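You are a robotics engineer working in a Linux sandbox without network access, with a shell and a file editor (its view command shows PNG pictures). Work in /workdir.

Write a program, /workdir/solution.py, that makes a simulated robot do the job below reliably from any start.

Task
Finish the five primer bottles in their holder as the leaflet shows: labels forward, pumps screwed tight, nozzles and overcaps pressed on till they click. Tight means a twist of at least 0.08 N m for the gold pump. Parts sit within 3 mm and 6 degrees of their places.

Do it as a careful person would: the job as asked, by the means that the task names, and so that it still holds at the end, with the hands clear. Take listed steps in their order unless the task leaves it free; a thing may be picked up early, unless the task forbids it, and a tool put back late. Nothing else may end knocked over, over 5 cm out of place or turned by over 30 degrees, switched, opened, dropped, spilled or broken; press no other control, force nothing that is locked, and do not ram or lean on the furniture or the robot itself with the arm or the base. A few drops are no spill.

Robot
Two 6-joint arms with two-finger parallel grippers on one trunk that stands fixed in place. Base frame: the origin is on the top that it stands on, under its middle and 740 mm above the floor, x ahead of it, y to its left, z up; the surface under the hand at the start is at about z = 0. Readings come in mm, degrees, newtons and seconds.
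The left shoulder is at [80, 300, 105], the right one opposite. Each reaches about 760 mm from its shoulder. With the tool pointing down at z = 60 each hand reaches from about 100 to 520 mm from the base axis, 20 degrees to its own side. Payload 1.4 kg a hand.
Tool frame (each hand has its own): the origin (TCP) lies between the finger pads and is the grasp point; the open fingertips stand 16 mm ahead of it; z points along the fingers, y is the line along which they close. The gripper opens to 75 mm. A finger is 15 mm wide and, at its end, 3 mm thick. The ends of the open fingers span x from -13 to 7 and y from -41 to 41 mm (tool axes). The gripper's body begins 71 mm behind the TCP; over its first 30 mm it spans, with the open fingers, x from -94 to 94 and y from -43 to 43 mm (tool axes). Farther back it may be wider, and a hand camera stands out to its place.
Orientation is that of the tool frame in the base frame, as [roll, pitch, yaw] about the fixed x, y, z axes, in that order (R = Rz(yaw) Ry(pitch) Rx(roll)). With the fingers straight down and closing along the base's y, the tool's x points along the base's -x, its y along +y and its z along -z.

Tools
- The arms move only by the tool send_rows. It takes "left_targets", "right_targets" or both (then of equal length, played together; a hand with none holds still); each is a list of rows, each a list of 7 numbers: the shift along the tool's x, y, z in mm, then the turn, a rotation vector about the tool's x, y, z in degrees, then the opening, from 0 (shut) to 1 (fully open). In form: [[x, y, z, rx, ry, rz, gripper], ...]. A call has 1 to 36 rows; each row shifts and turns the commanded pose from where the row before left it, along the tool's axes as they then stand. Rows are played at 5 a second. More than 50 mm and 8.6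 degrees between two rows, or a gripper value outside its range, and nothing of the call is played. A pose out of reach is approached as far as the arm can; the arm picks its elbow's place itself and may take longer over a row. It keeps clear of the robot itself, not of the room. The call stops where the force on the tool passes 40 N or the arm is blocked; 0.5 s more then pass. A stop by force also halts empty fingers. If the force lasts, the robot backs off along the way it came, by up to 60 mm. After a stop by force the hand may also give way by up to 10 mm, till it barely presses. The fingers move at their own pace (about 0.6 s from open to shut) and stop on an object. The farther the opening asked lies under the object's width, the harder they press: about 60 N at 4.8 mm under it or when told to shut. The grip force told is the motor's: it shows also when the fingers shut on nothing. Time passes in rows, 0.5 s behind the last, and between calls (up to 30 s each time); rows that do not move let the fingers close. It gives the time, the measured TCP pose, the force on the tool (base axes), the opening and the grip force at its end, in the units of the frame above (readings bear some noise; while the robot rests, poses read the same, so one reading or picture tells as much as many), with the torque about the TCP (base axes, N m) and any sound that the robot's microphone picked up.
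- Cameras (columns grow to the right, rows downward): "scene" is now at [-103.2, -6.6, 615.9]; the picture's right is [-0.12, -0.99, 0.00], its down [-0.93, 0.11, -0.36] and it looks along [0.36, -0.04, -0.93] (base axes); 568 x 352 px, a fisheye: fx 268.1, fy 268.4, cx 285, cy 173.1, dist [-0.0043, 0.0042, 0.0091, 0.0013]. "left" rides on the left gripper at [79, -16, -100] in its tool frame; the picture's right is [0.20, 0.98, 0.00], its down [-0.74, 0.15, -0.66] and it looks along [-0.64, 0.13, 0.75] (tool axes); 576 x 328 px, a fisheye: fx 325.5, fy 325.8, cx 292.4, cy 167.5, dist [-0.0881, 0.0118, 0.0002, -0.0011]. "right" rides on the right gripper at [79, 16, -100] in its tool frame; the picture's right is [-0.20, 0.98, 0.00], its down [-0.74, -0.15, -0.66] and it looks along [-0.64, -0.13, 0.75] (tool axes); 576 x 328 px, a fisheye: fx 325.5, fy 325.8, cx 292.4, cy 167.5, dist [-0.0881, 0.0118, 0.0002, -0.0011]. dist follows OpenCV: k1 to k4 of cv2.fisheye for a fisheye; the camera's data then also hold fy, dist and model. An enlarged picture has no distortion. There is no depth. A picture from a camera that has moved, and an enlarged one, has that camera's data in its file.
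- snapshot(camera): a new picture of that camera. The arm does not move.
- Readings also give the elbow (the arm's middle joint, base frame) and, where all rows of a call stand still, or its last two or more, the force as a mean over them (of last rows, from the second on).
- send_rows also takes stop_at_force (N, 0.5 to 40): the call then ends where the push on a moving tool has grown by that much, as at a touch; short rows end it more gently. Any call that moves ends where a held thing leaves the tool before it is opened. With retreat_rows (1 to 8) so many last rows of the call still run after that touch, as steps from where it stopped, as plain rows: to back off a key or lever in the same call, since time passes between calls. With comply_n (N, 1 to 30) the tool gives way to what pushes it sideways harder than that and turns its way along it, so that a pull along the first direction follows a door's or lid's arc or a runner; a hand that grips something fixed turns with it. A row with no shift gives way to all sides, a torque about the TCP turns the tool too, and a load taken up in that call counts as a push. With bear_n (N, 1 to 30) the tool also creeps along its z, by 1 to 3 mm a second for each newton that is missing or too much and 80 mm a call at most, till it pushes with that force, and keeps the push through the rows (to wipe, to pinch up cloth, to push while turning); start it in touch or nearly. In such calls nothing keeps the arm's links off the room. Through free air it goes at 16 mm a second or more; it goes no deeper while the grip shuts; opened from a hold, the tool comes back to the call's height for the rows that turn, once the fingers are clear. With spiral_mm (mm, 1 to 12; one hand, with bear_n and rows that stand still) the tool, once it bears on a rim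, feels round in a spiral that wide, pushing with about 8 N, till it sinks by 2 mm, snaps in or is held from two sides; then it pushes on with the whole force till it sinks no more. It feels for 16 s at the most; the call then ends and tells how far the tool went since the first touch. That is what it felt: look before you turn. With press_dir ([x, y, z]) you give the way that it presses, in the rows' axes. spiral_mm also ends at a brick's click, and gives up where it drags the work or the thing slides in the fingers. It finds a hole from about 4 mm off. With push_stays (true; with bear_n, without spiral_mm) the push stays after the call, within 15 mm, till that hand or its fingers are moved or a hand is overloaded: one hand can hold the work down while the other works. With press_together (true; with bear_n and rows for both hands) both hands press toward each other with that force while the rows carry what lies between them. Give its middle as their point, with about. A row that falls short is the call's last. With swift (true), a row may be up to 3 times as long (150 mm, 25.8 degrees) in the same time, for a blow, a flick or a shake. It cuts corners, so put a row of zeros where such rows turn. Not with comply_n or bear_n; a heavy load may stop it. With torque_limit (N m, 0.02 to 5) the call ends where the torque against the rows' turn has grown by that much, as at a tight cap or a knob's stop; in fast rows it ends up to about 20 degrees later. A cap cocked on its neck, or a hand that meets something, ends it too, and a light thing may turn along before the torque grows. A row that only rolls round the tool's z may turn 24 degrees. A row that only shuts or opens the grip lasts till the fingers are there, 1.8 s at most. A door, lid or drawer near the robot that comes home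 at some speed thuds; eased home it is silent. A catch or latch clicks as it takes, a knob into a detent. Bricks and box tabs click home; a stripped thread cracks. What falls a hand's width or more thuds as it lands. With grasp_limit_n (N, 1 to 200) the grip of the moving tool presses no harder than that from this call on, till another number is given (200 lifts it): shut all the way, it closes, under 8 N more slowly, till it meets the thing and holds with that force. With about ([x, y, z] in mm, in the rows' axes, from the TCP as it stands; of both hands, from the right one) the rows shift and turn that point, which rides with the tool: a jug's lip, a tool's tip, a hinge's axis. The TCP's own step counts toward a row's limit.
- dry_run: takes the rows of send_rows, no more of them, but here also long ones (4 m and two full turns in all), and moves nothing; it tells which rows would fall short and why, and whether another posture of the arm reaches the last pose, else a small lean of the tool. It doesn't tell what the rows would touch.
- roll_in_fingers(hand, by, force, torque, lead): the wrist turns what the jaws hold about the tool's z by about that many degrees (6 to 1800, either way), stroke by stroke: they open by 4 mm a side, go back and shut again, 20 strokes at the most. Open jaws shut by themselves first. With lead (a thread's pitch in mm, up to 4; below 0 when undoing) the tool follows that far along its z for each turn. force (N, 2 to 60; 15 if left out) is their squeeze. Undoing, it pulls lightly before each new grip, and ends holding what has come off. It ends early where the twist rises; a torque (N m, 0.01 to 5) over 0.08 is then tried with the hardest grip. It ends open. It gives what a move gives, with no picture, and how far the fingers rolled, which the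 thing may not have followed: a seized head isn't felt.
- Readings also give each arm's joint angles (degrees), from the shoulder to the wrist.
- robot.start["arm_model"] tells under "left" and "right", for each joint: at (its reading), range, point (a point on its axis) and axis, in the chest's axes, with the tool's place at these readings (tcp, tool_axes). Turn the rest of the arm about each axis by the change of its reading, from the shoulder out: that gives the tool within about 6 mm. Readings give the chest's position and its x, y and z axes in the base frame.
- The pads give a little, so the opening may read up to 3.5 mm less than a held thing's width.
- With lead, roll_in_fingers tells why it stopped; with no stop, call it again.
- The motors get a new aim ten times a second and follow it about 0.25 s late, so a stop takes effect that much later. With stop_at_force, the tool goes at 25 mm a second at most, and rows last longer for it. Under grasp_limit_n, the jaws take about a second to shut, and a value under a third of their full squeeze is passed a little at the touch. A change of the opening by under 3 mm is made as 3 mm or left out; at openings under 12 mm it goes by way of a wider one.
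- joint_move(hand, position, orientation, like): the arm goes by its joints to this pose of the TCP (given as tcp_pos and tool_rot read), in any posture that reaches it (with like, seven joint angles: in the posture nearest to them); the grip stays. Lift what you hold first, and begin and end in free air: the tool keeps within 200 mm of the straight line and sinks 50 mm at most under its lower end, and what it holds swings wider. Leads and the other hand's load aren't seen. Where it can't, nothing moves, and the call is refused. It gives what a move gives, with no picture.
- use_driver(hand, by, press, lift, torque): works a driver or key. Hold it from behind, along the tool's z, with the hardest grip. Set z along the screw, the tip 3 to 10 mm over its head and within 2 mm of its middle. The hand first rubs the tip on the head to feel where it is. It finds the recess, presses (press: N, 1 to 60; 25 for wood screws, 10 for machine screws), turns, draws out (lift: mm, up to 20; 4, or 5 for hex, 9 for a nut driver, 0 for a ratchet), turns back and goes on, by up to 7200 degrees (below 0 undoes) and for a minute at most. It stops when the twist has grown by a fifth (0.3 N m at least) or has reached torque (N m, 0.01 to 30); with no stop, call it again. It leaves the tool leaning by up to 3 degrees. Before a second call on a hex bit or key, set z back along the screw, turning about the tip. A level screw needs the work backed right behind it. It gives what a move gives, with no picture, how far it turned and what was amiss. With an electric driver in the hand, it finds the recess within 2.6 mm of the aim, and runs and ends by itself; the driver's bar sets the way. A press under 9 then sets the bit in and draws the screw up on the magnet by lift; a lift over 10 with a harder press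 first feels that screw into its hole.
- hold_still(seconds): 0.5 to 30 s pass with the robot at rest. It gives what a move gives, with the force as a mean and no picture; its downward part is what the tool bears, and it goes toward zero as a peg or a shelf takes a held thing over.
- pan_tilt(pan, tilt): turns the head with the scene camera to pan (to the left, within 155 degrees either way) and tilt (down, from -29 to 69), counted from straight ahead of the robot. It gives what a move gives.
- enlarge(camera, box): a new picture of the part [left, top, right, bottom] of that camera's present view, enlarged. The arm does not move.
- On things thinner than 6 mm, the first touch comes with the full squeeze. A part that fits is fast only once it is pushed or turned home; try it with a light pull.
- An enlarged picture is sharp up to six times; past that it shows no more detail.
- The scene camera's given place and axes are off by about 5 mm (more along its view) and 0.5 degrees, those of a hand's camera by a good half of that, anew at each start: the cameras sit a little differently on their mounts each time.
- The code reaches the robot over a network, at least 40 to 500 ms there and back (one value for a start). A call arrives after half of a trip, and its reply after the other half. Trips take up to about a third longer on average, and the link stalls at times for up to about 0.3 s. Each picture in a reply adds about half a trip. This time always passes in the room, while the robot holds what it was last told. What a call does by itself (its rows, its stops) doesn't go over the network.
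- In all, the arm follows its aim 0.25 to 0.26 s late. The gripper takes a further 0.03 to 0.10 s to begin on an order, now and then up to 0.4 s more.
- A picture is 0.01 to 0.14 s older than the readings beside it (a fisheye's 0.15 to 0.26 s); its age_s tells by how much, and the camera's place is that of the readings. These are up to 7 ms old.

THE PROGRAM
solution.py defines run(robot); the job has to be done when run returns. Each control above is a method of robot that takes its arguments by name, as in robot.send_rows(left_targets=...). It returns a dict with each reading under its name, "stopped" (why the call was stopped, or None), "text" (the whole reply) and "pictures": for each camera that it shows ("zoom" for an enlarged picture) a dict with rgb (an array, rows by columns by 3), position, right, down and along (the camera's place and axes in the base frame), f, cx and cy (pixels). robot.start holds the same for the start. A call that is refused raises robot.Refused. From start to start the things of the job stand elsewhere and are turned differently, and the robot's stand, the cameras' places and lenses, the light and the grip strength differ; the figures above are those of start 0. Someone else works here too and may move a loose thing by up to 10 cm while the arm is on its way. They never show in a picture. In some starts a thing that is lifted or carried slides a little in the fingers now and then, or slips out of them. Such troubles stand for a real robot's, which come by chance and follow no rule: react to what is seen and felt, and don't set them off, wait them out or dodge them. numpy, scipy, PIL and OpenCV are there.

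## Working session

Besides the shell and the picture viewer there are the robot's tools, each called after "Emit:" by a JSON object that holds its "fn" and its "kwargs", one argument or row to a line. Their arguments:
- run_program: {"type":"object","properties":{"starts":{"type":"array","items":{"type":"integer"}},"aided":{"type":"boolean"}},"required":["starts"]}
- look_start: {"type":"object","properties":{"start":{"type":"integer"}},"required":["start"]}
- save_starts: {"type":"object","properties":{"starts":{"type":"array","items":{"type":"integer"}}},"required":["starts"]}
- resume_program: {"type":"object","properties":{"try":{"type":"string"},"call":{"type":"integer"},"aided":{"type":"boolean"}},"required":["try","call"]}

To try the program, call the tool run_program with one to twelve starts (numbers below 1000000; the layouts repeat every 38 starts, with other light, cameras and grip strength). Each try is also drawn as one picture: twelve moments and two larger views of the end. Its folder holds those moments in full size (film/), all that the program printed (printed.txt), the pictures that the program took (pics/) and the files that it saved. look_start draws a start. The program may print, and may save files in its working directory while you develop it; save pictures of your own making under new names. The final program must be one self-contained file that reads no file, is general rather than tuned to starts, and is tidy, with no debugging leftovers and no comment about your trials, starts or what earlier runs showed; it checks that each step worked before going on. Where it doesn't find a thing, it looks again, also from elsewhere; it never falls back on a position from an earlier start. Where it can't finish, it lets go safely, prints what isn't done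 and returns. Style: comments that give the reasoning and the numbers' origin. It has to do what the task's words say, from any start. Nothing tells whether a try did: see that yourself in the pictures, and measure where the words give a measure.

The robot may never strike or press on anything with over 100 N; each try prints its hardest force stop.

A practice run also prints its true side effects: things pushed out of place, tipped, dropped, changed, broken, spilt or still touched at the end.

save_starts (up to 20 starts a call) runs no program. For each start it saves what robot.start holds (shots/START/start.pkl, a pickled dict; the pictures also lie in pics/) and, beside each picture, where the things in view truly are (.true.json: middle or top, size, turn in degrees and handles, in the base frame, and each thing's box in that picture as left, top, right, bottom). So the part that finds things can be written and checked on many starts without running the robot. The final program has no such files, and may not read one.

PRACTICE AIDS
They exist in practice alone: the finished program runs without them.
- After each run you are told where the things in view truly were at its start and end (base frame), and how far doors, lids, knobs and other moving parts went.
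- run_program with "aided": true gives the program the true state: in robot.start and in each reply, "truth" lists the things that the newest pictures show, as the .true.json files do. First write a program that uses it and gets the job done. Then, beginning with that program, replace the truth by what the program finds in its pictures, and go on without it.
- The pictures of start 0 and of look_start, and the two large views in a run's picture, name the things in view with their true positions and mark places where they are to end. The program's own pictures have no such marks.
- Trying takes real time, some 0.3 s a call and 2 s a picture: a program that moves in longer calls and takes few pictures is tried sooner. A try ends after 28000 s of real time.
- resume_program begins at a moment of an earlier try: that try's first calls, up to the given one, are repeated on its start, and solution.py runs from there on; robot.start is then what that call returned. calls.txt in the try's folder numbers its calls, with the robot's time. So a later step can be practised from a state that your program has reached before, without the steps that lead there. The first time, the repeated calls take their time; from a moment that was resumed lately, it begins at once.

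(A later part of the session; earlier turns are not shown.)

```bash
cd /workdir/dev; cat src/p4_robot.py src/p5_motion.py
```

```text
# ======================================================================================
# Driving the robot
# ======================================================================================

class Trouble(Exception):
    """A step did not work out; whoever catches this looks again and tries anew."""


# What an arm's readings leave out: the joints' offsets, their flex in degrees per N m, the
# gears' play, and how the camera and the arm's foot sit. Means and spreads are from fits.
OFFSET, FLEX, PLAY, MOUNT, FOOT = (slice(6 * k, 6 * k + 6) for k in range(5))
ERROR_MEAN = np.r_[[0] * 6, 0, 0.05, 0.15, 0.2, 1.0, 0, 0.1, 0.04, 0.04, 0.04, 0.04, 0.08, [0] * 12]
ERROR_SPREAD = np.r_[1.8, 1.5, 1.8, 2.2, 2.0, 3.0, 0.01, 0.07, 0.15, 0.4, 0.7, 0.1, [0.06] * 6,
                     [2.5] * 3, [0.3] * 3, 8, 5, 2.5, 0.3, 0.7, 0.01]


class Arm:
    """One arm. Poses and joint angles are the true ones unless they are called read or aim."""

    def __init__(self, rig, name):
        self.rig, self.name, self.side = rig, name, 1 if name == "left" else -1
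        self.read = rig.tool_reading(name)
        self.aim, self.aim_known = self.read, False
        self.given_mount = inv(self.read) @ camera_pose(rig.lenses[name])
        self.play, self.motors = np.zeros(6), self.read_q
        self.opening = FULL_OPENING
        self.held = self.grip = self.hold = None  # the part in the fingers, how, and its pose in the tool's frame
        self.set_errors(ERROR_MEAN)

    def set_errors(self, errors):
        self.errors = errors
        self.mount = self.given_mount @ step(errors[MOUNT])
        self.foot = moved(np.eye(4), errors[FOOT], arm_base(self.side))

    def bias(self, q):
        """True less read joint angles."""
        return self.errors[OFFSET] + self.errors[FLEX] * gravity_torques(self.side, q) - self.errors[PLAY] * self.play

    def frames(self, q):
        return [self.foot @ frame for frame in link_poses(self.side, q)]

    def forward(self, q):
        return self.foot @ forward(self.side, q)

    def inverse(self, T):
        return inverse(self.side, inv(self.foot) @ T)

    def room(self, q):
        return joint_room(q - self.errors[OFFSET])

    @property
    def read_q(self):
        return inverse(self.side, self.read)

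    @property
    def q(self):
        return self.read_q + self.bias(self.read_q)

    @property
    def pose(self):
        return self.forward(self.q)

    @property
    def width(self):
        return self.rig.readings[self.name + "_gripper_width"]

    def note(self, read):
        """Take a new reading of the tool's pose."""
        self.read = read
        self.motors_at(self.read_q)
        if self.held:
            self.held.pose = self.pose @ self.hold

    def motors_at(self, q):
        """Keep track of the side of its play on which each gear lies."""
        self.play = np.clip(self.play + (q - self.motors) / np.maximum(self.errors[PLAY], 0.03), -1, 1)
        self.motors = q

    def body(self, with_camera=True, q=None):
        q = self.q if q is None else q
        hand = hand_pieces(self.width) + CAMERA_PIECES[self.side] * with_camera
        return [Thing("robot", self.forward(q), hand)] + [
            Thing("robot", frame, pieces) for frame, pieces in zip(self.frames(q), LINK_PIECES)]

    def rows_to(self, aims):
        rows = []
        for aim in aims:
            rows.append([*map(float, twist_of(inv(self.aim) @ aim)), self.opening / FULL_OPENING])
            self.aim, q = aim, inverse(self.side, aim)
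            self.motors_at(np.clip(self.motors, q - 0.5, q + 0.5))  # friction lets them lag so much
        return rows

    def aims_along(self, corners, pace):
        """Aims along straight lines in joint space; pace 1 is just within the limit of a row."""
        aims, here = [], inverse(self.side, self.aim)
        for corner in corners:
            fine = np.linspace(here, corner, 60)
            poses = forward(self.side, fine)
            steps = inv(poses[:-1]) @ poses[1:]
            sizes = np.maximum(norm(steps[:, :3, 3], axis=1) / 48,
                               np.degrees(Rotation.from_matrix(steps[:, :3, :3]).magnitude()) / 8.2)
            run = np.r_[0, np.cumsum(sizes + 1e-9)] / pace
            at = np.interp(np.linspace(0, run[-1], int(run[-1]) + 2)[1:], run, np.linspace(0, 1, 60))
            aims += list(forward(self.side, here + at[:, None] * (corner - here)))
            here = corner
        return aims


class Rig:
    """The robot's controls, its newest readings and its cameras."""

    def __init__(self, robot):
        self.robot, self.readings = robot, robot.start
        self.lenses = robot.start["pictures"]
        self.arms = [Arm(self, "left"), Arm(self, "right")]
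        self.wood = {name: wood_colour(picture) for name, picture in self.lenses.items()}
        self.head, self.head_error = camera_pose(self.lenses["scene"]), np.eye(4)
        self.things = []  # all that is known to stand on the bench
        self.snaps = 0    # how many have been heard

    def tool_reading(self, name):
        T = shift(*self.readings[name + "_tcp_pos"])
        T[:3, :3] = Rotation.from_euler("xyz", self.readings[name + "_tool_rot"], degrees=True).as_matrix()
        return T

    def call(self, control, **arguments):
        try:
            reply = getattr(self.robot, control)(**arguments)
        except self.robot.Refused as refusal:
            for arm in self.arms:
                arm.aim, arm.aim_known = arm.read, False
            raise Trouble(f"{control} was refused: {refusal}") from None
        self.snaps += any(line.startswith("heard") and "snap" in line for line in reply["text"].splitlines())
        if "left_tcp_pos" in reply:
            self.readings = reply
            for arm in self.arms:
                arm.note(self.tool_reading(arm.name))
        return reply

    def play(self, aims, **options):
        """Send each arm through its aims. Gives the last reply; after a stop the rest is dropped."""
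        count = max(len(each) for each in aims.values())
        aims = {arm: list(each) + [each[-1]] * (count - len(each)) for arm, each in aims.items()}
        for first in range(0, count, 36):
            rows = {arm.name + "_targets": arm.rows_to(each[first:first + 36]) for arm, each in aims.items()}
            reply = self.call("send_rows", **rows, **options)
            if "out of reach" in reply["text"]:
                reply["stopped"] = "out of reach"
            if reply["stopped"] or "bear_n" in options or "comply_n" in options:
                for arm in aims:
                    arm.aim, arm.aim_known = arm.read, False
            if reply["stopped"]:
                break
        return reply

    def besides(self, *things):
        return [thing for thing in self.things if thing not in things]

    def turn_head(self, pan, tilt):
        self.call("pan_tilt", pan=pan, tilt=tilt)
        self.head = camera_pose(self.call("snapshot", camera="scene")["pictures"]["scene"])

    def look(self, arm, points):
        """An enlarged view of these points, from that arm's camera or (with None) the head's."""
        name = arm.name if arm else "scene"
        lens = self.lenses[name]
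        pose = arm.pose @ arm.mount if arm else self.head @ self.head_error
        pixels = fisheye_pixels(lens, apply(inv(pose), points))
        size = np.array(lens["rgb"].shape[1::-1])
        low, high = np.clip(pixels.min(0), 0, size), np.clip(pixels.max(0), 0, size)
        half = np.clip((high - low).max() / 2, 48, size / 2)  # 96 px is the sharpest enlargement
        middle = np.clip((low + high) / 2, half, size - half)
        corners = [int(round(v)) for v in (*(middle - half), *(middle + half))]
        picture = self.call("enlarge", camera=name, box=corners)["pictures"]["zoom"]
        if arm:
            arm.note(camera_pose(picture) @ inv(arm.given_mount))
            pose = arm.pose @ arm.mount
        else:
            pose = camera_pose(picture) @ self.head_error
        parts = [part for each in self.arms for part in each.body(with_camera=each is not arm)]
        return View(picture, pose, self.wood[name], parts)


# ======================================================================================
# Keeping clear, and getting about
# ======================================================================================

PARKED = np.array([-10, -45, 95, 45, 90, 0.0])  # drawn back and up, out of the head camera's view
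OVER_PARTS = 95.0                               # no loose part stands as high as this
FAR = 45.0                                      # gaps wider than this are all the same


def gaps(centres, radii, things):
    """For each set of balls, its least distance from things (FAR at most)."""
    least = np.full(centres.shape[:-1], FAR)
    radii = np.broadcast_to(radii, least.shape)
    low, high = centres.reshape(-1, 3).min(0), centres.reshape(-1, 3).max(0)
    for thing in things:
        reach = thing.radius + FAR
        if norm(thing.middle - np.clip(thing.middle, low, high)) < reach + radii.max():
            near = ((centres - thing.middle) ** 2).sum(-1) < (reach + radii) ** 2
            if near.any():
                least[near] = np.minimum(least[near], thing.distance(centres[near]) - radii[near])
    return least.min(-1)


def carried_points(arm):
    return apply(arm.hold @ inv(arm.held.pose), arm.held.corners()[::3]) if arm.held else np.zeros((0, 3))


def clearance(arm, q, opening, carried=(), floor=0.0, without=(), other_q=PARKED):
    """How far the arm, with the points that it carries, stays from everything at each of the joint angles q."""
    frames = arm.frames(q)
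    balls = np.vstack([hand_balls(arm.side, opening)] + [np.r_[point, 0] for point in carried])
    hand = apply(frames[-1] @ shift(*TCP), balls[:, :3])
    centres = np.concatenate([hand] + [apply(frames[k], each[:, :3]) for k, each in LINK_BALLS.items()], -2)
    radii = np.concatenate([balls[:, 3]] + [each[:, 3] for each in LINK_BALLS.values()])
    things = arm.rig.besides(arm.held, *without)
    things += [part for other in arm.rig.arms if other is not arm for part in other.body(q=other_q)]
    robot = [(LINK_PIECES[k][0].distance(apply(inv(frames[k]), hand)) - balls[:, 3]).min(-1) for k in (0, 1)]
    robot.append(gaps(centres, radii, [thing for thing in things if thing.kind == "pole"]))
    # The controller stops the arm up to 30 mm from the robot itself, so such gaps are worth less.
    robot = np.min(robot, axis=0)
    robot = np.interp(robot, (-40, 0, 30, FAR), (-40, 0, 11, FAR))
    return np.min([gaps(centres, radii, things), (centres[..., 2] - radii).min(-1) - floor, robot], axis=0)


def reachable(arm, T):
    """Joint angles for T, with the hand tipped outward as far as its wrist needs for that."""
    out = heading(T[:3, 3] - arm_base(arm.side))
    tips = turn("z", out) @ turn("y", -np.arange(0, 90, 1.0)) @ turn("z", -out)
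    q = arm.inverse(shift(*T[:3, 3]) @ tips @ shift(*-T[:3, 3]) @ T)
    possible = arm.room(q) > 1
    if not possible.any():
        raise Trouble(f"the {arm.name} arm does not reach there")
    return q[possible.argmax()]


def route(arm, goal, margin):
    """Corners of a clear way in joint space: straight if it can be, else over raised postures."""
    def raised(q, share):
        return q + share * (np.r_[q[0], -15, 75, 70, 90, q[5]] - q)

    start, dice, carried = arm.q, np.random.default_rng(0), carried_points(arm)
    ways = [[]] + [way for share in (0.2, 0.4, 0.7, 1.0) for way in (
        [raised((start + goal) / 2, share)], [raised(start, share), raised(goal, share)])]
    ways += [[raised(q, dice.uniform(0.2, 1.1)) + dice.normal(0, (15, 12, 12, 12, 20, 20)) for q in (start, goal)]
             for _ in range(60)]
    for way in ways:
        corners = np.array([start, *way, goal])
        if way and arm.room(corners[1:-1]).min() < 1:
            continue
        path = np.vstack([np.linspace(a, b, int(abs(b - a).max() / 2.5) + 2) for a, b in zip(corners, corners[1:])])
        tools = arm.forward(path)
        run = np.r_[0, np.cumsum(norm(np.diff(tools[:, :3, 3], axis=0), axis=1))]
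        lowest = apply(tools, np.vstack([carried, (0, 0, 16)]))[..., 2].min(1)

        def keeps(gap, wanted, slope):
            # Next to its ends the way may be as tight as these are, and has to open up from there.
            ends = np.minimum(gap[0] + slope * run, gap[-1] + slope * (run[-1] - run))
            return (gap >= np.minimum(wanted, ends - 2)).all()

        if keeps(lowest, OVER_PARTS, 0.6) and keeps(clearance(arm, path, arm.opening, carried, other_q=None), margin, 0.15):
            return corners[1:]
    raise Trouble(f"no clear way for the {arm.name} arm")


def follow(arm, corners, pace=1.0, rest=0, **options):
    """Go through these true joint angles, then stand still for rest rows."""
    aims = arm.aims_along([q - arm.bias(q) for q in corners], pace)
    return arm.rig.play({arm: aims + aims[-1:] * rest}, **options)


def find_aim(arm):
    """Rows count from the commanded pose, which is not told; a joint move of no length fixes it."""
    if not arm.aim_known:
        angles = Rotation.from_matrix(arm.read[:3, :3]).as_euler("xyz", degrees=True)
        arm.aim = arm.read
        try:
            reply = arm.rig.call("joint_move", hand=arm.name, position=arm.read[:3, 3].tolist(),
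                                 orientation=angles.tolist())
            arm.aim_known = not reply["stopped"]
        except Trouble:
            pass


def travel(arm, goal, margin=22.0):
    """Go to these joint angles through free air."""
    find_aim(arm)
    if follow(arm, route(arm, goal, margin), rest=1)["stopped"]:
        raise Trouble(f"the {arm.name} arm was stopped on its way")


def glide(arm, T, stride=12.0, rest=1, steady=False, **options):
    """Move the tool straight to T, by stride mm a row.

    With steady, each joint keeps the lead that its aim has now, so that those that have no
    need to move stay where friction holds them.
    """
    start = arm.pose
    twist = motion_between(start, T, start[:3, 3])
    count = int(max(norm(twist[:3]) / stride, norm(twist[3:]) / 5)) + 1
    path = arm.inverse(np.array([moved(start, twist * k / count, start[:3, 3]) for k in range(1, count + 1)]))
    if arm.room(path).min() < -1:
        raise Trouble(f"the {arm.name} arm cannot go straight there")
    lead = (inverse(arm.side, arm.aim) - arm.read_q) * steady
    aims = [forward(arm.side, q - arm.bias(q) + lead) for q in path]
    if arm.rig.play({arm: aims + aims[-1:] * rest}, **options)["stopped"]:
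        raise Trouble(f"the {arm.name} hand was stopped")


def relax(arm):
    """Take back whatever the arm presses with."""
    find_aim(arm)
    follow(arm, [arm.q], rest=1)


def rise(arm, height):
    """Go straight up; the hand tips outward if its wrist needs that."""
    path = [reachable(arm, raised(arm.pose, part)) for part in np.linspace(0, height, int(height / 12) + 2)[1:]]
    if follow(arm, path, rest=1)["stopped"]:
        raise Trouble(f"the {arm.name} hand was stopped on its way up")


def settle(arm, T, tolerance, point=(0, 0, 8), tries=6):
    """Correct the aim till that point of the tool is where T puts it; height counts half.

    Friction makes each correction land about 0.5 mm off at random, so this may take a few.
    """
    for _ in range(tries):
        miss = motion_between(arm.pose, T, apply(arm.pose, point))
        if norm(miss[:3] * (1, 1, 0.5)) < tolerance and norm(miss[3:]) < 0.8:
            return
        aim = forward(arm.side, inverse(arm.side, arm.aim) + 0.85 * (arm.inverse(T) - arm.q))
        if not norm(twist_of(inv(arm.aim) @ aim) / (40, 40, 40, 7, 7, 7)) < 1 or arm.rig.play({arm: [aim] * 2})["stopped"]:
            raise Trouble(f"the {arm.name} arm does not follow")


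def set_opening(arm, opening, **options):
    arm.opening = opening
    return arm.rig.play({arm: [arm.aim] * 2}, **options)


def park(arm):
    if abs(arm.read_q - PARKED).max() > 12:
        travel(arm, PARKED)


def take_turn(arm):
    """Only one arm works at a time; the other draws back."""
    for other in arm.rig.arms:
        if other is not arm:
            park(other)
```

```bash
cd /workdir/dev; cat src/p6_calibration.py src/p7_survey.py
```

```text
# ======================================================================================
# Calibration: where the links and cameras truly are, from views of the bolted holder and rack
# ======================================================================================

def flat_pose(x, y, yaw):
    return shift(x, y) @ turn("z", yaw)


def locate(view, thing, others, reach, twists=(0.0,)):
    """Slide a thing, at its height, by up to reach mm to where it matches the view best."""
    best_score, best_pose = -1.0, thing.pose
    for twist in twists:
        turned = thing.at(moved(thing.pose, (0, 0, 0, 0, 0, twist), thing.middle))
        score, pixels = best_shift(view, turned, others, reach * view.scale(thing.middle))
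        if score > best_score:
            middle = view.on_level(view.project(thing.middle) + pixels, thing.middle[2])
            best_score, best_pose = score, shift(*middle - thing.middle) @ turned.pose
    return best_pose


class Sighting:
    """One view of a mark; it tells how the mark would seem to lie there if given values were true."""

    def __init__(self, rig, arm, view, columns):
        self.arm, self.columns, self.believed = arm, columns, view.pose
        if arm is None:
            self.given = view.pose @ inv(rig.head_error)
        else:
            self.read_q, self.play = arm.read_q, arm.play
            self.torques = gravity_torques(arm.side, self.read_q)
        self.pose = self.pivot = self.whiten = None

    def seeming_pose(self, values):
        if self.arm is None:
            camera = self.given @ step(values[:6])
        else:
            q = self.read_q + values[OFFSET] + values[FLEX] * self.torques - values[PLAY] * self.play
            tool = moved(forward(self.arm.side, q), values[FOOT], arm_base(self.arm.side))
            camera = tool @ self.arm.given_mount @ step(values[MOUNT])
        return self.believed @ inv(camera) @ flat_pose(*values[-3:])

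    def miss(self, values):
        """The twist from the measured to the seeming pose, and its slopes by the values."""
        values = values[self.columns]
        twists = np.array([motion_between(self.pose, self.seeming_pose(values + nudge), self.pivot)
                           for nudge in 0.01 * np.eye(len(values) + 1, len(values), -1)])
        return twists[0], (twists[1:] - twists[0]).T / 0.01


class FingerSighting(Sighting):
    """A view of the hand's own open fingers, which tells how its camera sits."""

    def __init__(self, arm, view, columns):
        self.arm, self.columns, self.believed = arm, columns[MOUNT], view.pose

    def seeming_pose(self, values):
        return self.believed @ inv(self.arm.given_mount @ step(values))


class Calibration:
    """One least-squares fit of both arms' errors, the head camera's mount and the marks' places."""

    def __init__(self, rig, marks):
        self.rig, self.marks, self.sightings = rig, marks, []
        groups = [(arm, ERROR_MEAN, ERROR_SPREAD) for arm in rig.arms] + [(None, np.zeros(6), (3, 3, 5, 0.35, 0.35, 0.35))]
        groups += [(mark, twist_of(mark.pose)[[0, 1, 5]], (12, 12, 2)) for mark in marks]
        owners, means, spreads = zip(*groups)
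        ends = np.cumsum([len(mean) for mean in means])
        self.columns = {owner: np.arange(end - len(mean), end) for owner, mean, end in zip(owners, means, ends)}
        self.mean, self.spread = np.concatenate(means), np.concatenate(spreads)
        self.values, self.covariance = self.mean.copy(), np.diag(self.spread ** 2)

    def sight(self, arm, view):
        """Measure each mark that the view shows, and refit. Tells whether any was found."""
        found = False
        for mark in self.marks:
            if view.shows(view.project(apply(mark.pose, mark.pieces[0].corners))).sum() < 3:
                continue
            seen = Sighting(self.rig, arm, view, np.r_[self.columns[arm], self.columns[mark]])
            expected = mark.at(seen.seeming_pose(self.values[seen.columns]))
            seen.pose, seen.pivot = expected.pose, expected.middle
            slopes = seen.miss(self.values)[1]
            doubt = np.sqrt(np.diag(slopes @ self.covariance[np.ix_(seen.columns, seen.columns)] @ slopes.T))
            twists = np.arange(-int(doubt[5]), int(doubt[5]) + 1) * 2.2
            others = [thing for thing in self.rig.things if thing is not mark]
            start = locate(view, expected, others, 3 + 3 * doubt[:3].max(), twists)
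            fit = Fit([view], expected, others, 3 * doubt + (3, 3, 3, 1, 1, 1), reach=5 + doubt.max(), start=start)
            if fit.score > 0.6 and fit.seen > 0.35:
                # Besides the fit's own doubt, a camera is about 0.25 mm and 0.06 degrees off the model.
                lever = np.eye(6)
                lever[:3, 3:] = np.radians(np.cross(np.eye(3), fit.pivot - view.eye)).T
                noise = fit.covariance + lever @ np.diag([0.25 ** 2] * 3 + [0.06 ** 2] * 3) @ lever.T
                seen.pose, seen.whiten = fit.pose, inv(np.linalg.cholesky(noise))
                self.sightings.append(seen)
                self.solve()
                found = True
        return found

    def sight_fingers(self, arm):
        fingers = Thing("fingers", arm.pose, finger_pieces(arm.width))
        tips = apply(arm.pose, (0, 0, 8))
        view = self.rig.look(arm, around(tips, 62))
        view.robot_parts = []
        pixels = best_shift(view, fingers, [], 7 * view.scale(tips))[1]
        start = shift(*view.pose[:3, :2] @ pixels / view.scale(tips)) @ fingers.pose
        fit = Fit([view], fingers, [], (4, 4, 4, 1, 1, 1), reach=8, pivot=tips, start=start)
        if fit.score > 0.75:
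            seen = FingerSighting(arm, view, self.columns[arm])
            noise = fit.covariance + np.diag([0.15 ** 2] * 3 + [0.3 ** 2] * 3)
            seen.pose, seen.pivot, seen.whiten = fit.pose, tips, inv(np.linalg.cholesky(noise))
            self.sightings.append(seen)
            self.solve()
        return fit.score > 0.75

    def solve(self):
        for careful in (False, True):
            normal = np.diag(self.spread ** -2.0)
            pull = normal @ (self.mean - self.values)
            for seen in self.sightings:
                miss, slopes = (seen.whiten @ each for each in seen.miss(self.values))
                weight = 1 / (1 + miss @ miss / 60) if careful else 1.0  # a false match must not count
                normal[np.ix_(seen.columns, seen.columns)] += weight * slopes.T @ slopes
                pull[seen.columns] -= weight * slopes.T @ miss
            self.covariance = inv(normal)
            self.values = self.values + self.covariance @ pull
        for arm in self.rig.arms:
            arm.set_errors(self.values[self.columns[arm]])
        self.rig.head_error = step(self.values[self.columns[None]])
        for mark in self.marks:
            mark.pose = flat_pose(*self.values[self.columns[mark]])

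    def postures(self, arm):
        """Many postures, well above everything, in which the arm's camera faces one of the marks."""
        dice, count = np.random.default_rng(1), 3000
        targets = np.array([mark.middle for mark in self.marks])[dice.integers(len(self.marks), size=count)]
        q = dice.uniform((-60, -30, 50, 10, 50, -100), (110, 60, 140, 82, 130, 100), (count * 20, 6))
        cameras = arm.forward(q) @ arm.mount
        to_target = np.repeat(targets, 20, axis=0) - cameras[:, :3, 3]
        local = np.einsum("nij,ni->nj", cameras[:, :3, :3], unit(to_target))
        # The fingers fill the lower part of the picture, so the mark belongs above its middle.
        good = (abs(local[:, 0]) < 0.25) & (abs(local[:, 1] + 0.13) < 0.13) & (local[:, 2] > 0)
        good &= (norm(to_target, axis=1) < 460) & (unit(to_target)[:, 2] < -0.55)
        q, distances = q[good], norm(to_target[good], axis=1)
        clear = clearance(arm, q, FULL_OPENING, floor=OVER_PARTS - 20) > 40
        return q[clear], distances[clear]

    def run(self, arm, views=9):
        """Look at the marks from postures as unlike as can be; at first from afar, as errors are large."""
        q, distances = self.postures(arm)
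        unlikeness, used, finger_views = distances - 2 * abs(q[:, 4:] - (90, 0)).sum(1), [], 0
        for _ in range(views + 5):
            if len(used) == views:
                return
            best = unlikeness.argmax()
            unlikeness[norm(q - q[best], axis=1) < 20] = -np.inf
            try:
                travel(arm, q[best], margin=35.0)
            except Trouble:
                continue
            if self.sight(arm, self.rig.look(arm, np.vstack([mark.corners() for mark in self.marks]))):
                used.append(q[best])
                if len(used) > 2 and finger_views < 3:
                    finger_views += self.sight_fingers(arm)
                apart = norm((q[:, None] - used) * (1, 1.3, 1.3, 1, 1.2, 0.5), axis=2).min(1) - 0.12 * distances
                unlikeness = np.where(np.isinf(unlikeness), unlikeness, apart)
        if len(used) < 5:
            raise Trouble(f"the {arm.name} camera did not find the holder")


# ======================================================================================
# Finding the bench's fittings
# ======================================================================================

def slab(xs, ys, zs):
    return box(xs, ys, zs, "other", traced=False)


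# What else is there, with a little to spare: these count from the holder's middle ...
FITTINGS = [[slab((-90, 165), (-720, -495), (0, 75)), slab((110, 420), (-900, -495), (0, 350))],  # tester stand
            [slab((425, 600), (-900, 700), (0, 900))], [slab((-600, 600), (620, 800), (0, 900))]]  # wall, shelves
# ... and these from the base: the head's pole and the arms' feet.
SHAPES["pole"] = [lathe([(53, 0), (53, 14)], "robot"),
                  Piece([(x + dx, y, z) for x, z in ((5, 0), (-185, 600)) for dx in (-42, 42) for y in (-38, 38)], "robot")]
SHAPES["foot"] = [slab((-37, 36), (-101, 101), (0, 8))]
# The leaflet is a board that leans back by 30 degrees; its frame lies in the middle of its foot.
SHAPES["leaflet"] = [
    Piece(apply(turn("y", 30), list(itertools.product((0, 4), (-210, 210), (0, 335)))), "white"),
    Piece([(x, y, z) for x, z in ((6, 0), (175, 0), (171, 288)) for y in (-208, 208)], "other", traced=False)]


def top_view(views, colours, xs, ys, z):
    """How much each point of a grid at that height has one of these colours, in the view that says most."""
    points = np.stack([*np.meshgrid(xs, ys, indexing="ij"), np.full((len(xs), len(ys)), z)], -1)
    result = np.zeros(points.shape[:2], np.float32)
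    for view in views:
        pixels = view.project(points)
        result = np.maximum(result, view.shows(pixels) * sum(sample(view.likeness(c), pixels) for c in colours))
    return result


def find_holder(views):
    """The holder is the slate bar of its size with none of that colour round it."""
    xs, ys = np.arange(120, 520, 2.0), np.arange(-560, 620, 2.0)
    dark = top_view(views, ("slate", "black"), xs, ys, HOLDER_TOP - 3)
    inside, around = (cv2.boxFilter(dark, -1, size, normalize=False, borderType=cv2.BORDER_CONSTANT)
                      for size in ((151, 33), (171, 53)))
    i, j = np.unravel_index((2 * inside - around).argmax(), dark.shape)
    return Thing("holder", shift(xs[i], ys[j]))


def find_leaflet(views, holder):
    """Its foot is the place behind the holder where the bench turns white over the board's width."""
    xs, ys = holder.pose[0, 3] + np.arange(150, 330, 2.0), holder.pose[1, 3] + np.arange(-400, 500, 2.0)
    white = cv2.boxFilter(top_view(views, ("white",), xs, ys, 0), -1, (210, 7), borderType=cv2.BORDER_CONSTANT)
    rise = white[8:] - white[:-8]
    i, j = np.unravel_index(rise.argmax(), rise.shape)
    leaflet = Thing("leaflet", shift(xs[i + 4], ys[j]))
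    leaflet.pose = Fit(views, leaflet, [], (5, 8, 0.01, 0.01, 0.5, 3), reach=14, pivot=leaflet.pose[:3, 3]).pose
    return leaflet


# ======================================================================================
# Finding the parts
# ======================================================================================

# The patch by which a part is first noticed: its colour, its size and its height in the part.
PATCHES = {colour: (colour, 42.0, 36.0) for colour in COLOURS}
PATCHES.update(pump=("gold", 24.0, 63.0), nozzle=("white", 16.0, 7.0), overcap=("dark", 28.0, 15.0))
KINDS = {**dict.fromkeys(COLOURS, 1), "pump": 5, "nozzle": 5, "overcap": 5}
BENCH_FRONT = -40.0


def patch_map(view, kind):
    colour = PATCHES[kind][0]
    return np.clip(view.likeness(colour) / 1.5 - 1.5, 0, 1) if colour == "dark" else view.likeness(colour)


def patches(view, kind):
    """Pixels at which the view has a patch of that kind's colour and size."""
    size = PATCHES[kind][1] * view.scale(view.on_level(view.size / 2, 0))
    skip = max(int(size / 12), 1)
    image = cv2.blur(patch_map(view, kind), (skip, skip))[::skip, ::skip]
    inner, outer = (cv2.GaussianBlur(image, (0, 0), share * size / skip) for share in (0.22, 0.7))
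    standing_out = inner - 0.8 * outer
    peaks = (standing_out == cv2.dilate(standing_out, np.ones((7, 7)))) & (standing_out > 0.15)
    return np.argwhere(peaks)[:, ::-1] * float(skip)


def unhidden(view, points, others):
    """Which of these points the view shows."""
    reach, rays = norm(points - view.eye, axis=1), unit(points - view.eye)
    free = view.shows(view.project(points)) & (view.depth(points) > 20)
    for _, _, hits in first_hits(view.eye, rays, list(others) + view.robot_parts):
        free &= hits > reach
    return free


def quality_of(view, part, fit, others):
    """From 0 to 1: how well outline and colour agree with the part, and how much of it shows."""
    whole = Outline(view, part, [], free=True)
    showing = fit.seen * whole.total / max(len(whole.points), 1)
    main = part.pieces[0]
    inside = apply(part.pose, main.middle + np.vstack([(main.corners[::3] - main.middle) * k for k in (0.4, 0.75)]))
    inside = inside[unhidden(view, inside, others)]
    filled = sample(patch_map(view, part.kind), view.project(inside)).mean() if len(inside) else 0.0
    score = fit.score
    if part.kind == "nozzle" and score > 0.4:  # its shaded side is as bright as the wood, so go by colour
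        contrast = Outline(view, part, others).contrast(np.zeros((1, 1, 2)), 2 * view.scale(part.middle))
        score = np.clip(contrast / 0.6, 0, 1).sum() / max(len(contrast), 1)
    return score * min(showing + 0.25, 1) * min(filled / 0.45, 1)


def rest_poses(kind, odd):
    """The ways in which such a part rests, with its patch over the origin: the usual or the odd ones."""
    to_patch = shift(z=-PATCHES[kind][2])
    radius = SHAPES[kind][0].half[0]

    def lying(height, tilt, spins=(0,)):
        return [shift(z=height) @ turn("z", yaw) @ turn("y", tilt) @ turn("z", spin) @ to_patch
                for yaw in range(0, 360 if kind in COLOURS + ("pump",) else 180, 10) for spin in spins]

    if kind == "pump":  # an odd one leans on the holder or lies on it
        return lying(13, 110) + lying(21, 128) + lying(radius + HOLDER_TOP, 90) if odd else lying(radius, 90)
    if odd:
        return lying(radius, 90, (0, 90) if kind in COLOURS else (0,))
    return list(turn("z", np.arange(0, 180 if kind in COLOURS else 1, 12)))


def match(view, kind, pixel, others, odd):
    """The part of that kind that best explains the patch at pixel, with its quality; or None."""
    guesses = []
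    for pose in rest_poses(kind, odd):
        height = apply(pose, (0, 0, PATCHES[kind][2]))[2]
        patch = view.on_level(pixel, height)
        guess = Thing(kind, shift(*patch[:2]) @ pose)
        if min(other.distance(patch) for other in others) > 0 or odd:
            score, pixels = best_shift(view, guess, others, 0.25 * PATCHES[kind][1] * view.scale(patch))
            guesses.append((score, guess.at(shift(*view.on_level(pixel + pixels, height) - patch) @ guess.pose)))
    best = None
    for score, guess in sorted(guesses, key=lambda each: -each[0])[:3]:
        if score > 0.15:
            tilt = 6.0 if odd and kind == "pump" else 0.3
            fit = Fit([view], guess, others, (4, 4, 0.3, tilt, tilt, 8), reach=5)
            part = guess.at(fit.pose)
            part.quality = quality_of(view, part, fit, others)
            if best is None or part.quality > best.quality:
                best = part
    return best


def overlap(a, b):
    """Whether two things reach into each other by more than measuring can explain."""
    def cores(thing):
        return apply(thing.pose, np.vstack([piece.middle + (piece.corners[::5] - piece.middle) * k
                                            for piece in thing.pieces for k in (0, 0.5)]))
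    return a.distance(cores(b)).min() < -1.5 or b.distance(cores(a)).min() < -1.5


def unexplained(view, kind, pixel, others, odd):
    """Whether a patch lies over the bench and belongs to none of the others."""
    height = 40.0 if odd else 13.0 if kind == "pump" else PATCHES[kind][2]
    patch, bench = view.on_level(pixel[None], height), view.on_level(pixel[None], 0.0)
    return (patch[0, 0] > BENCH_FRONT and unhidden(view, patch, others)[0]
            and unhidden(view, bench, [other for other in others if other.kind == kind])[0])


def find_parts(views, wanted, known, odd=False):
    """The parts that the views show besides the known things; wanted tells how many of each kind are sought."""
    sought = [(view, kind, pixel) for kind, count in wanted.items() if count > 0
              for view in views for pixel in patches(view, kind)]
    parts = []
    for least in (0.82, 0.65):  # the sure ones first, as they may hide some of the others
        others = known + parts
        matches = [match(view, kind, pixel, others, odd) for view, kind, pixel in sought
                   if sum(part.kind == kind for part in parts) < wanted[kind]
                   and unexplained(view, kind, pixel, others, odd)]
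        for part in sorted(filter(None, matches), key=lambda each: -each.quality):
            trace("match", part)
            if (part.quality > least and sum(other.kind == part.kind for other in parts) < wanted[part.kind]
                    and not any(overlap(part, other) for other in parts + [k for k in known if k.kind in KINDS])):
                parts.append(part)
    return parts


def head_views(rig, holder):
    """The head camera's enlarged views of all the bench on which parts may lie."""
    views = []
    for y in holder.pose[1, 3] + np.array([410, 150, -110, -370]):
        rig.turn_head(0.8 * heading((380, y)), 56)
        views += [rig.look(None, ring(195, 20, x, y, n=8)) for x in (140, 460)]
    return views


class Search:
    """Keeps the odds that a missing part lies at each place, and takes a hand's camera where they are best."""

    def __init__(self, rig, holder):
        self.rig, self.dice = rig, np.random.default_rng(2)
        xs, ys = np.arange(0, 421 + holder.pose[0, 3] - 20, 20.0), holder.pose[1, 3] + np.arange(-480, 581, 20.0)
        cells = np.array([(x, y, 10.0) for x in xs for y in ys])
        bodies = rig.things + [arm.body()[1] for arm in rig.arms]
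        self.cells = cells[gaps(cells[:, None], 0.0, bodies) > 5]
        self.odds = np.ones(len(self.cells))

    def shown(self, view):
        """A cell counts as shown if the bench is in plain view for 10 mm round it."""
        return np.all([unhidden(view, self.cells + offset, self.rig.things) for offset in ring(10, 0, n=4)], axis=0)

    def note(self, views):
        for view in views:
            self.odds[self.shown(view)] *= 0.03

    def look(self):
        count = 250
        targets = self.cells[self.dice.choice(len(self.cells), count, p=self.odds / self.odds.sum())]
        yaw, slant, distance = self.dice.uniform((-180, 0, 250), (180, 35, 380), (count, 3)).T
        sight = hand_pose(targets, yaw, slant)
        eyes = targets - sight[:, :3, 2] * distance[:, None]
        options = []
        for arm in self.rig.arms:
            poses = hand_pose(eyes, yaw, slant - 27)  # at 27 degrees to the fingers the camera sees past their tips
            poses[:, :3, 3] -= poses[:, :3, :3] @ arm.mount[:3, 3]
            q = arm.inverse(poses)
            for k in np.flatnonzero(arm.room(q) > 3)[:25]:
                if clearance(arm, q[k:k + 1], FULL_OPENING, floor=OVER_PARTS - 30)[0] > 30:
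                    near = norm(self.cells - targets[k], axis=1) < 0.3 * distance[k]
                    rays = self.cells[near] - eyes[k]
                    hits = first_hits(eyes[k], unit(rays), self.rig.things + [arm.body()[1]])
                    free = np.all([reach > norm(rays, axis=1) for _, _, reach in hits] + [near[near]], axis=0)
                    options.append((self.odds[near][free].sum(), arm, q[k], ring(0.4 * distance[k], 10, *targets[k, :2])))
        for _, arm, q, field in sorted(options, key=lambda each: -each[0])[:6]:
            try:
                take_turn(arm)
                arm.opening = FULL_OPENING
                travel(arm, q)
            except Trouble:
                continue
            view = self.rig.look(arm, field)
            self.note([view])
            return [view]
        return []


def survey(rig, holder, wanted, tries, odd_kinds=("pump",)):
    """Find the wanted loose parts afresh: with the head's camera, then with the hands' for the rest."""
    for arm in rig.arms:
        park(arm)
    wanted, views = dict(wanted), head_views(rig, holder)

    def take_stock(views):
        for odd in (False, True):
            sought = {kind: count for kind, count in wanted.items() if kind in odd_kinds or not odd}
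            for part in find_parts(views, sought, rig.things, odd):
                rig.things.append(part)
                wanted[part.kind] -= 1

    take_stock(views)
    search = Search(rig, holder)
    search.note(views)
    for _ in range(tries):
        if any(wanted.values()):
            take_stock(search.look())
```

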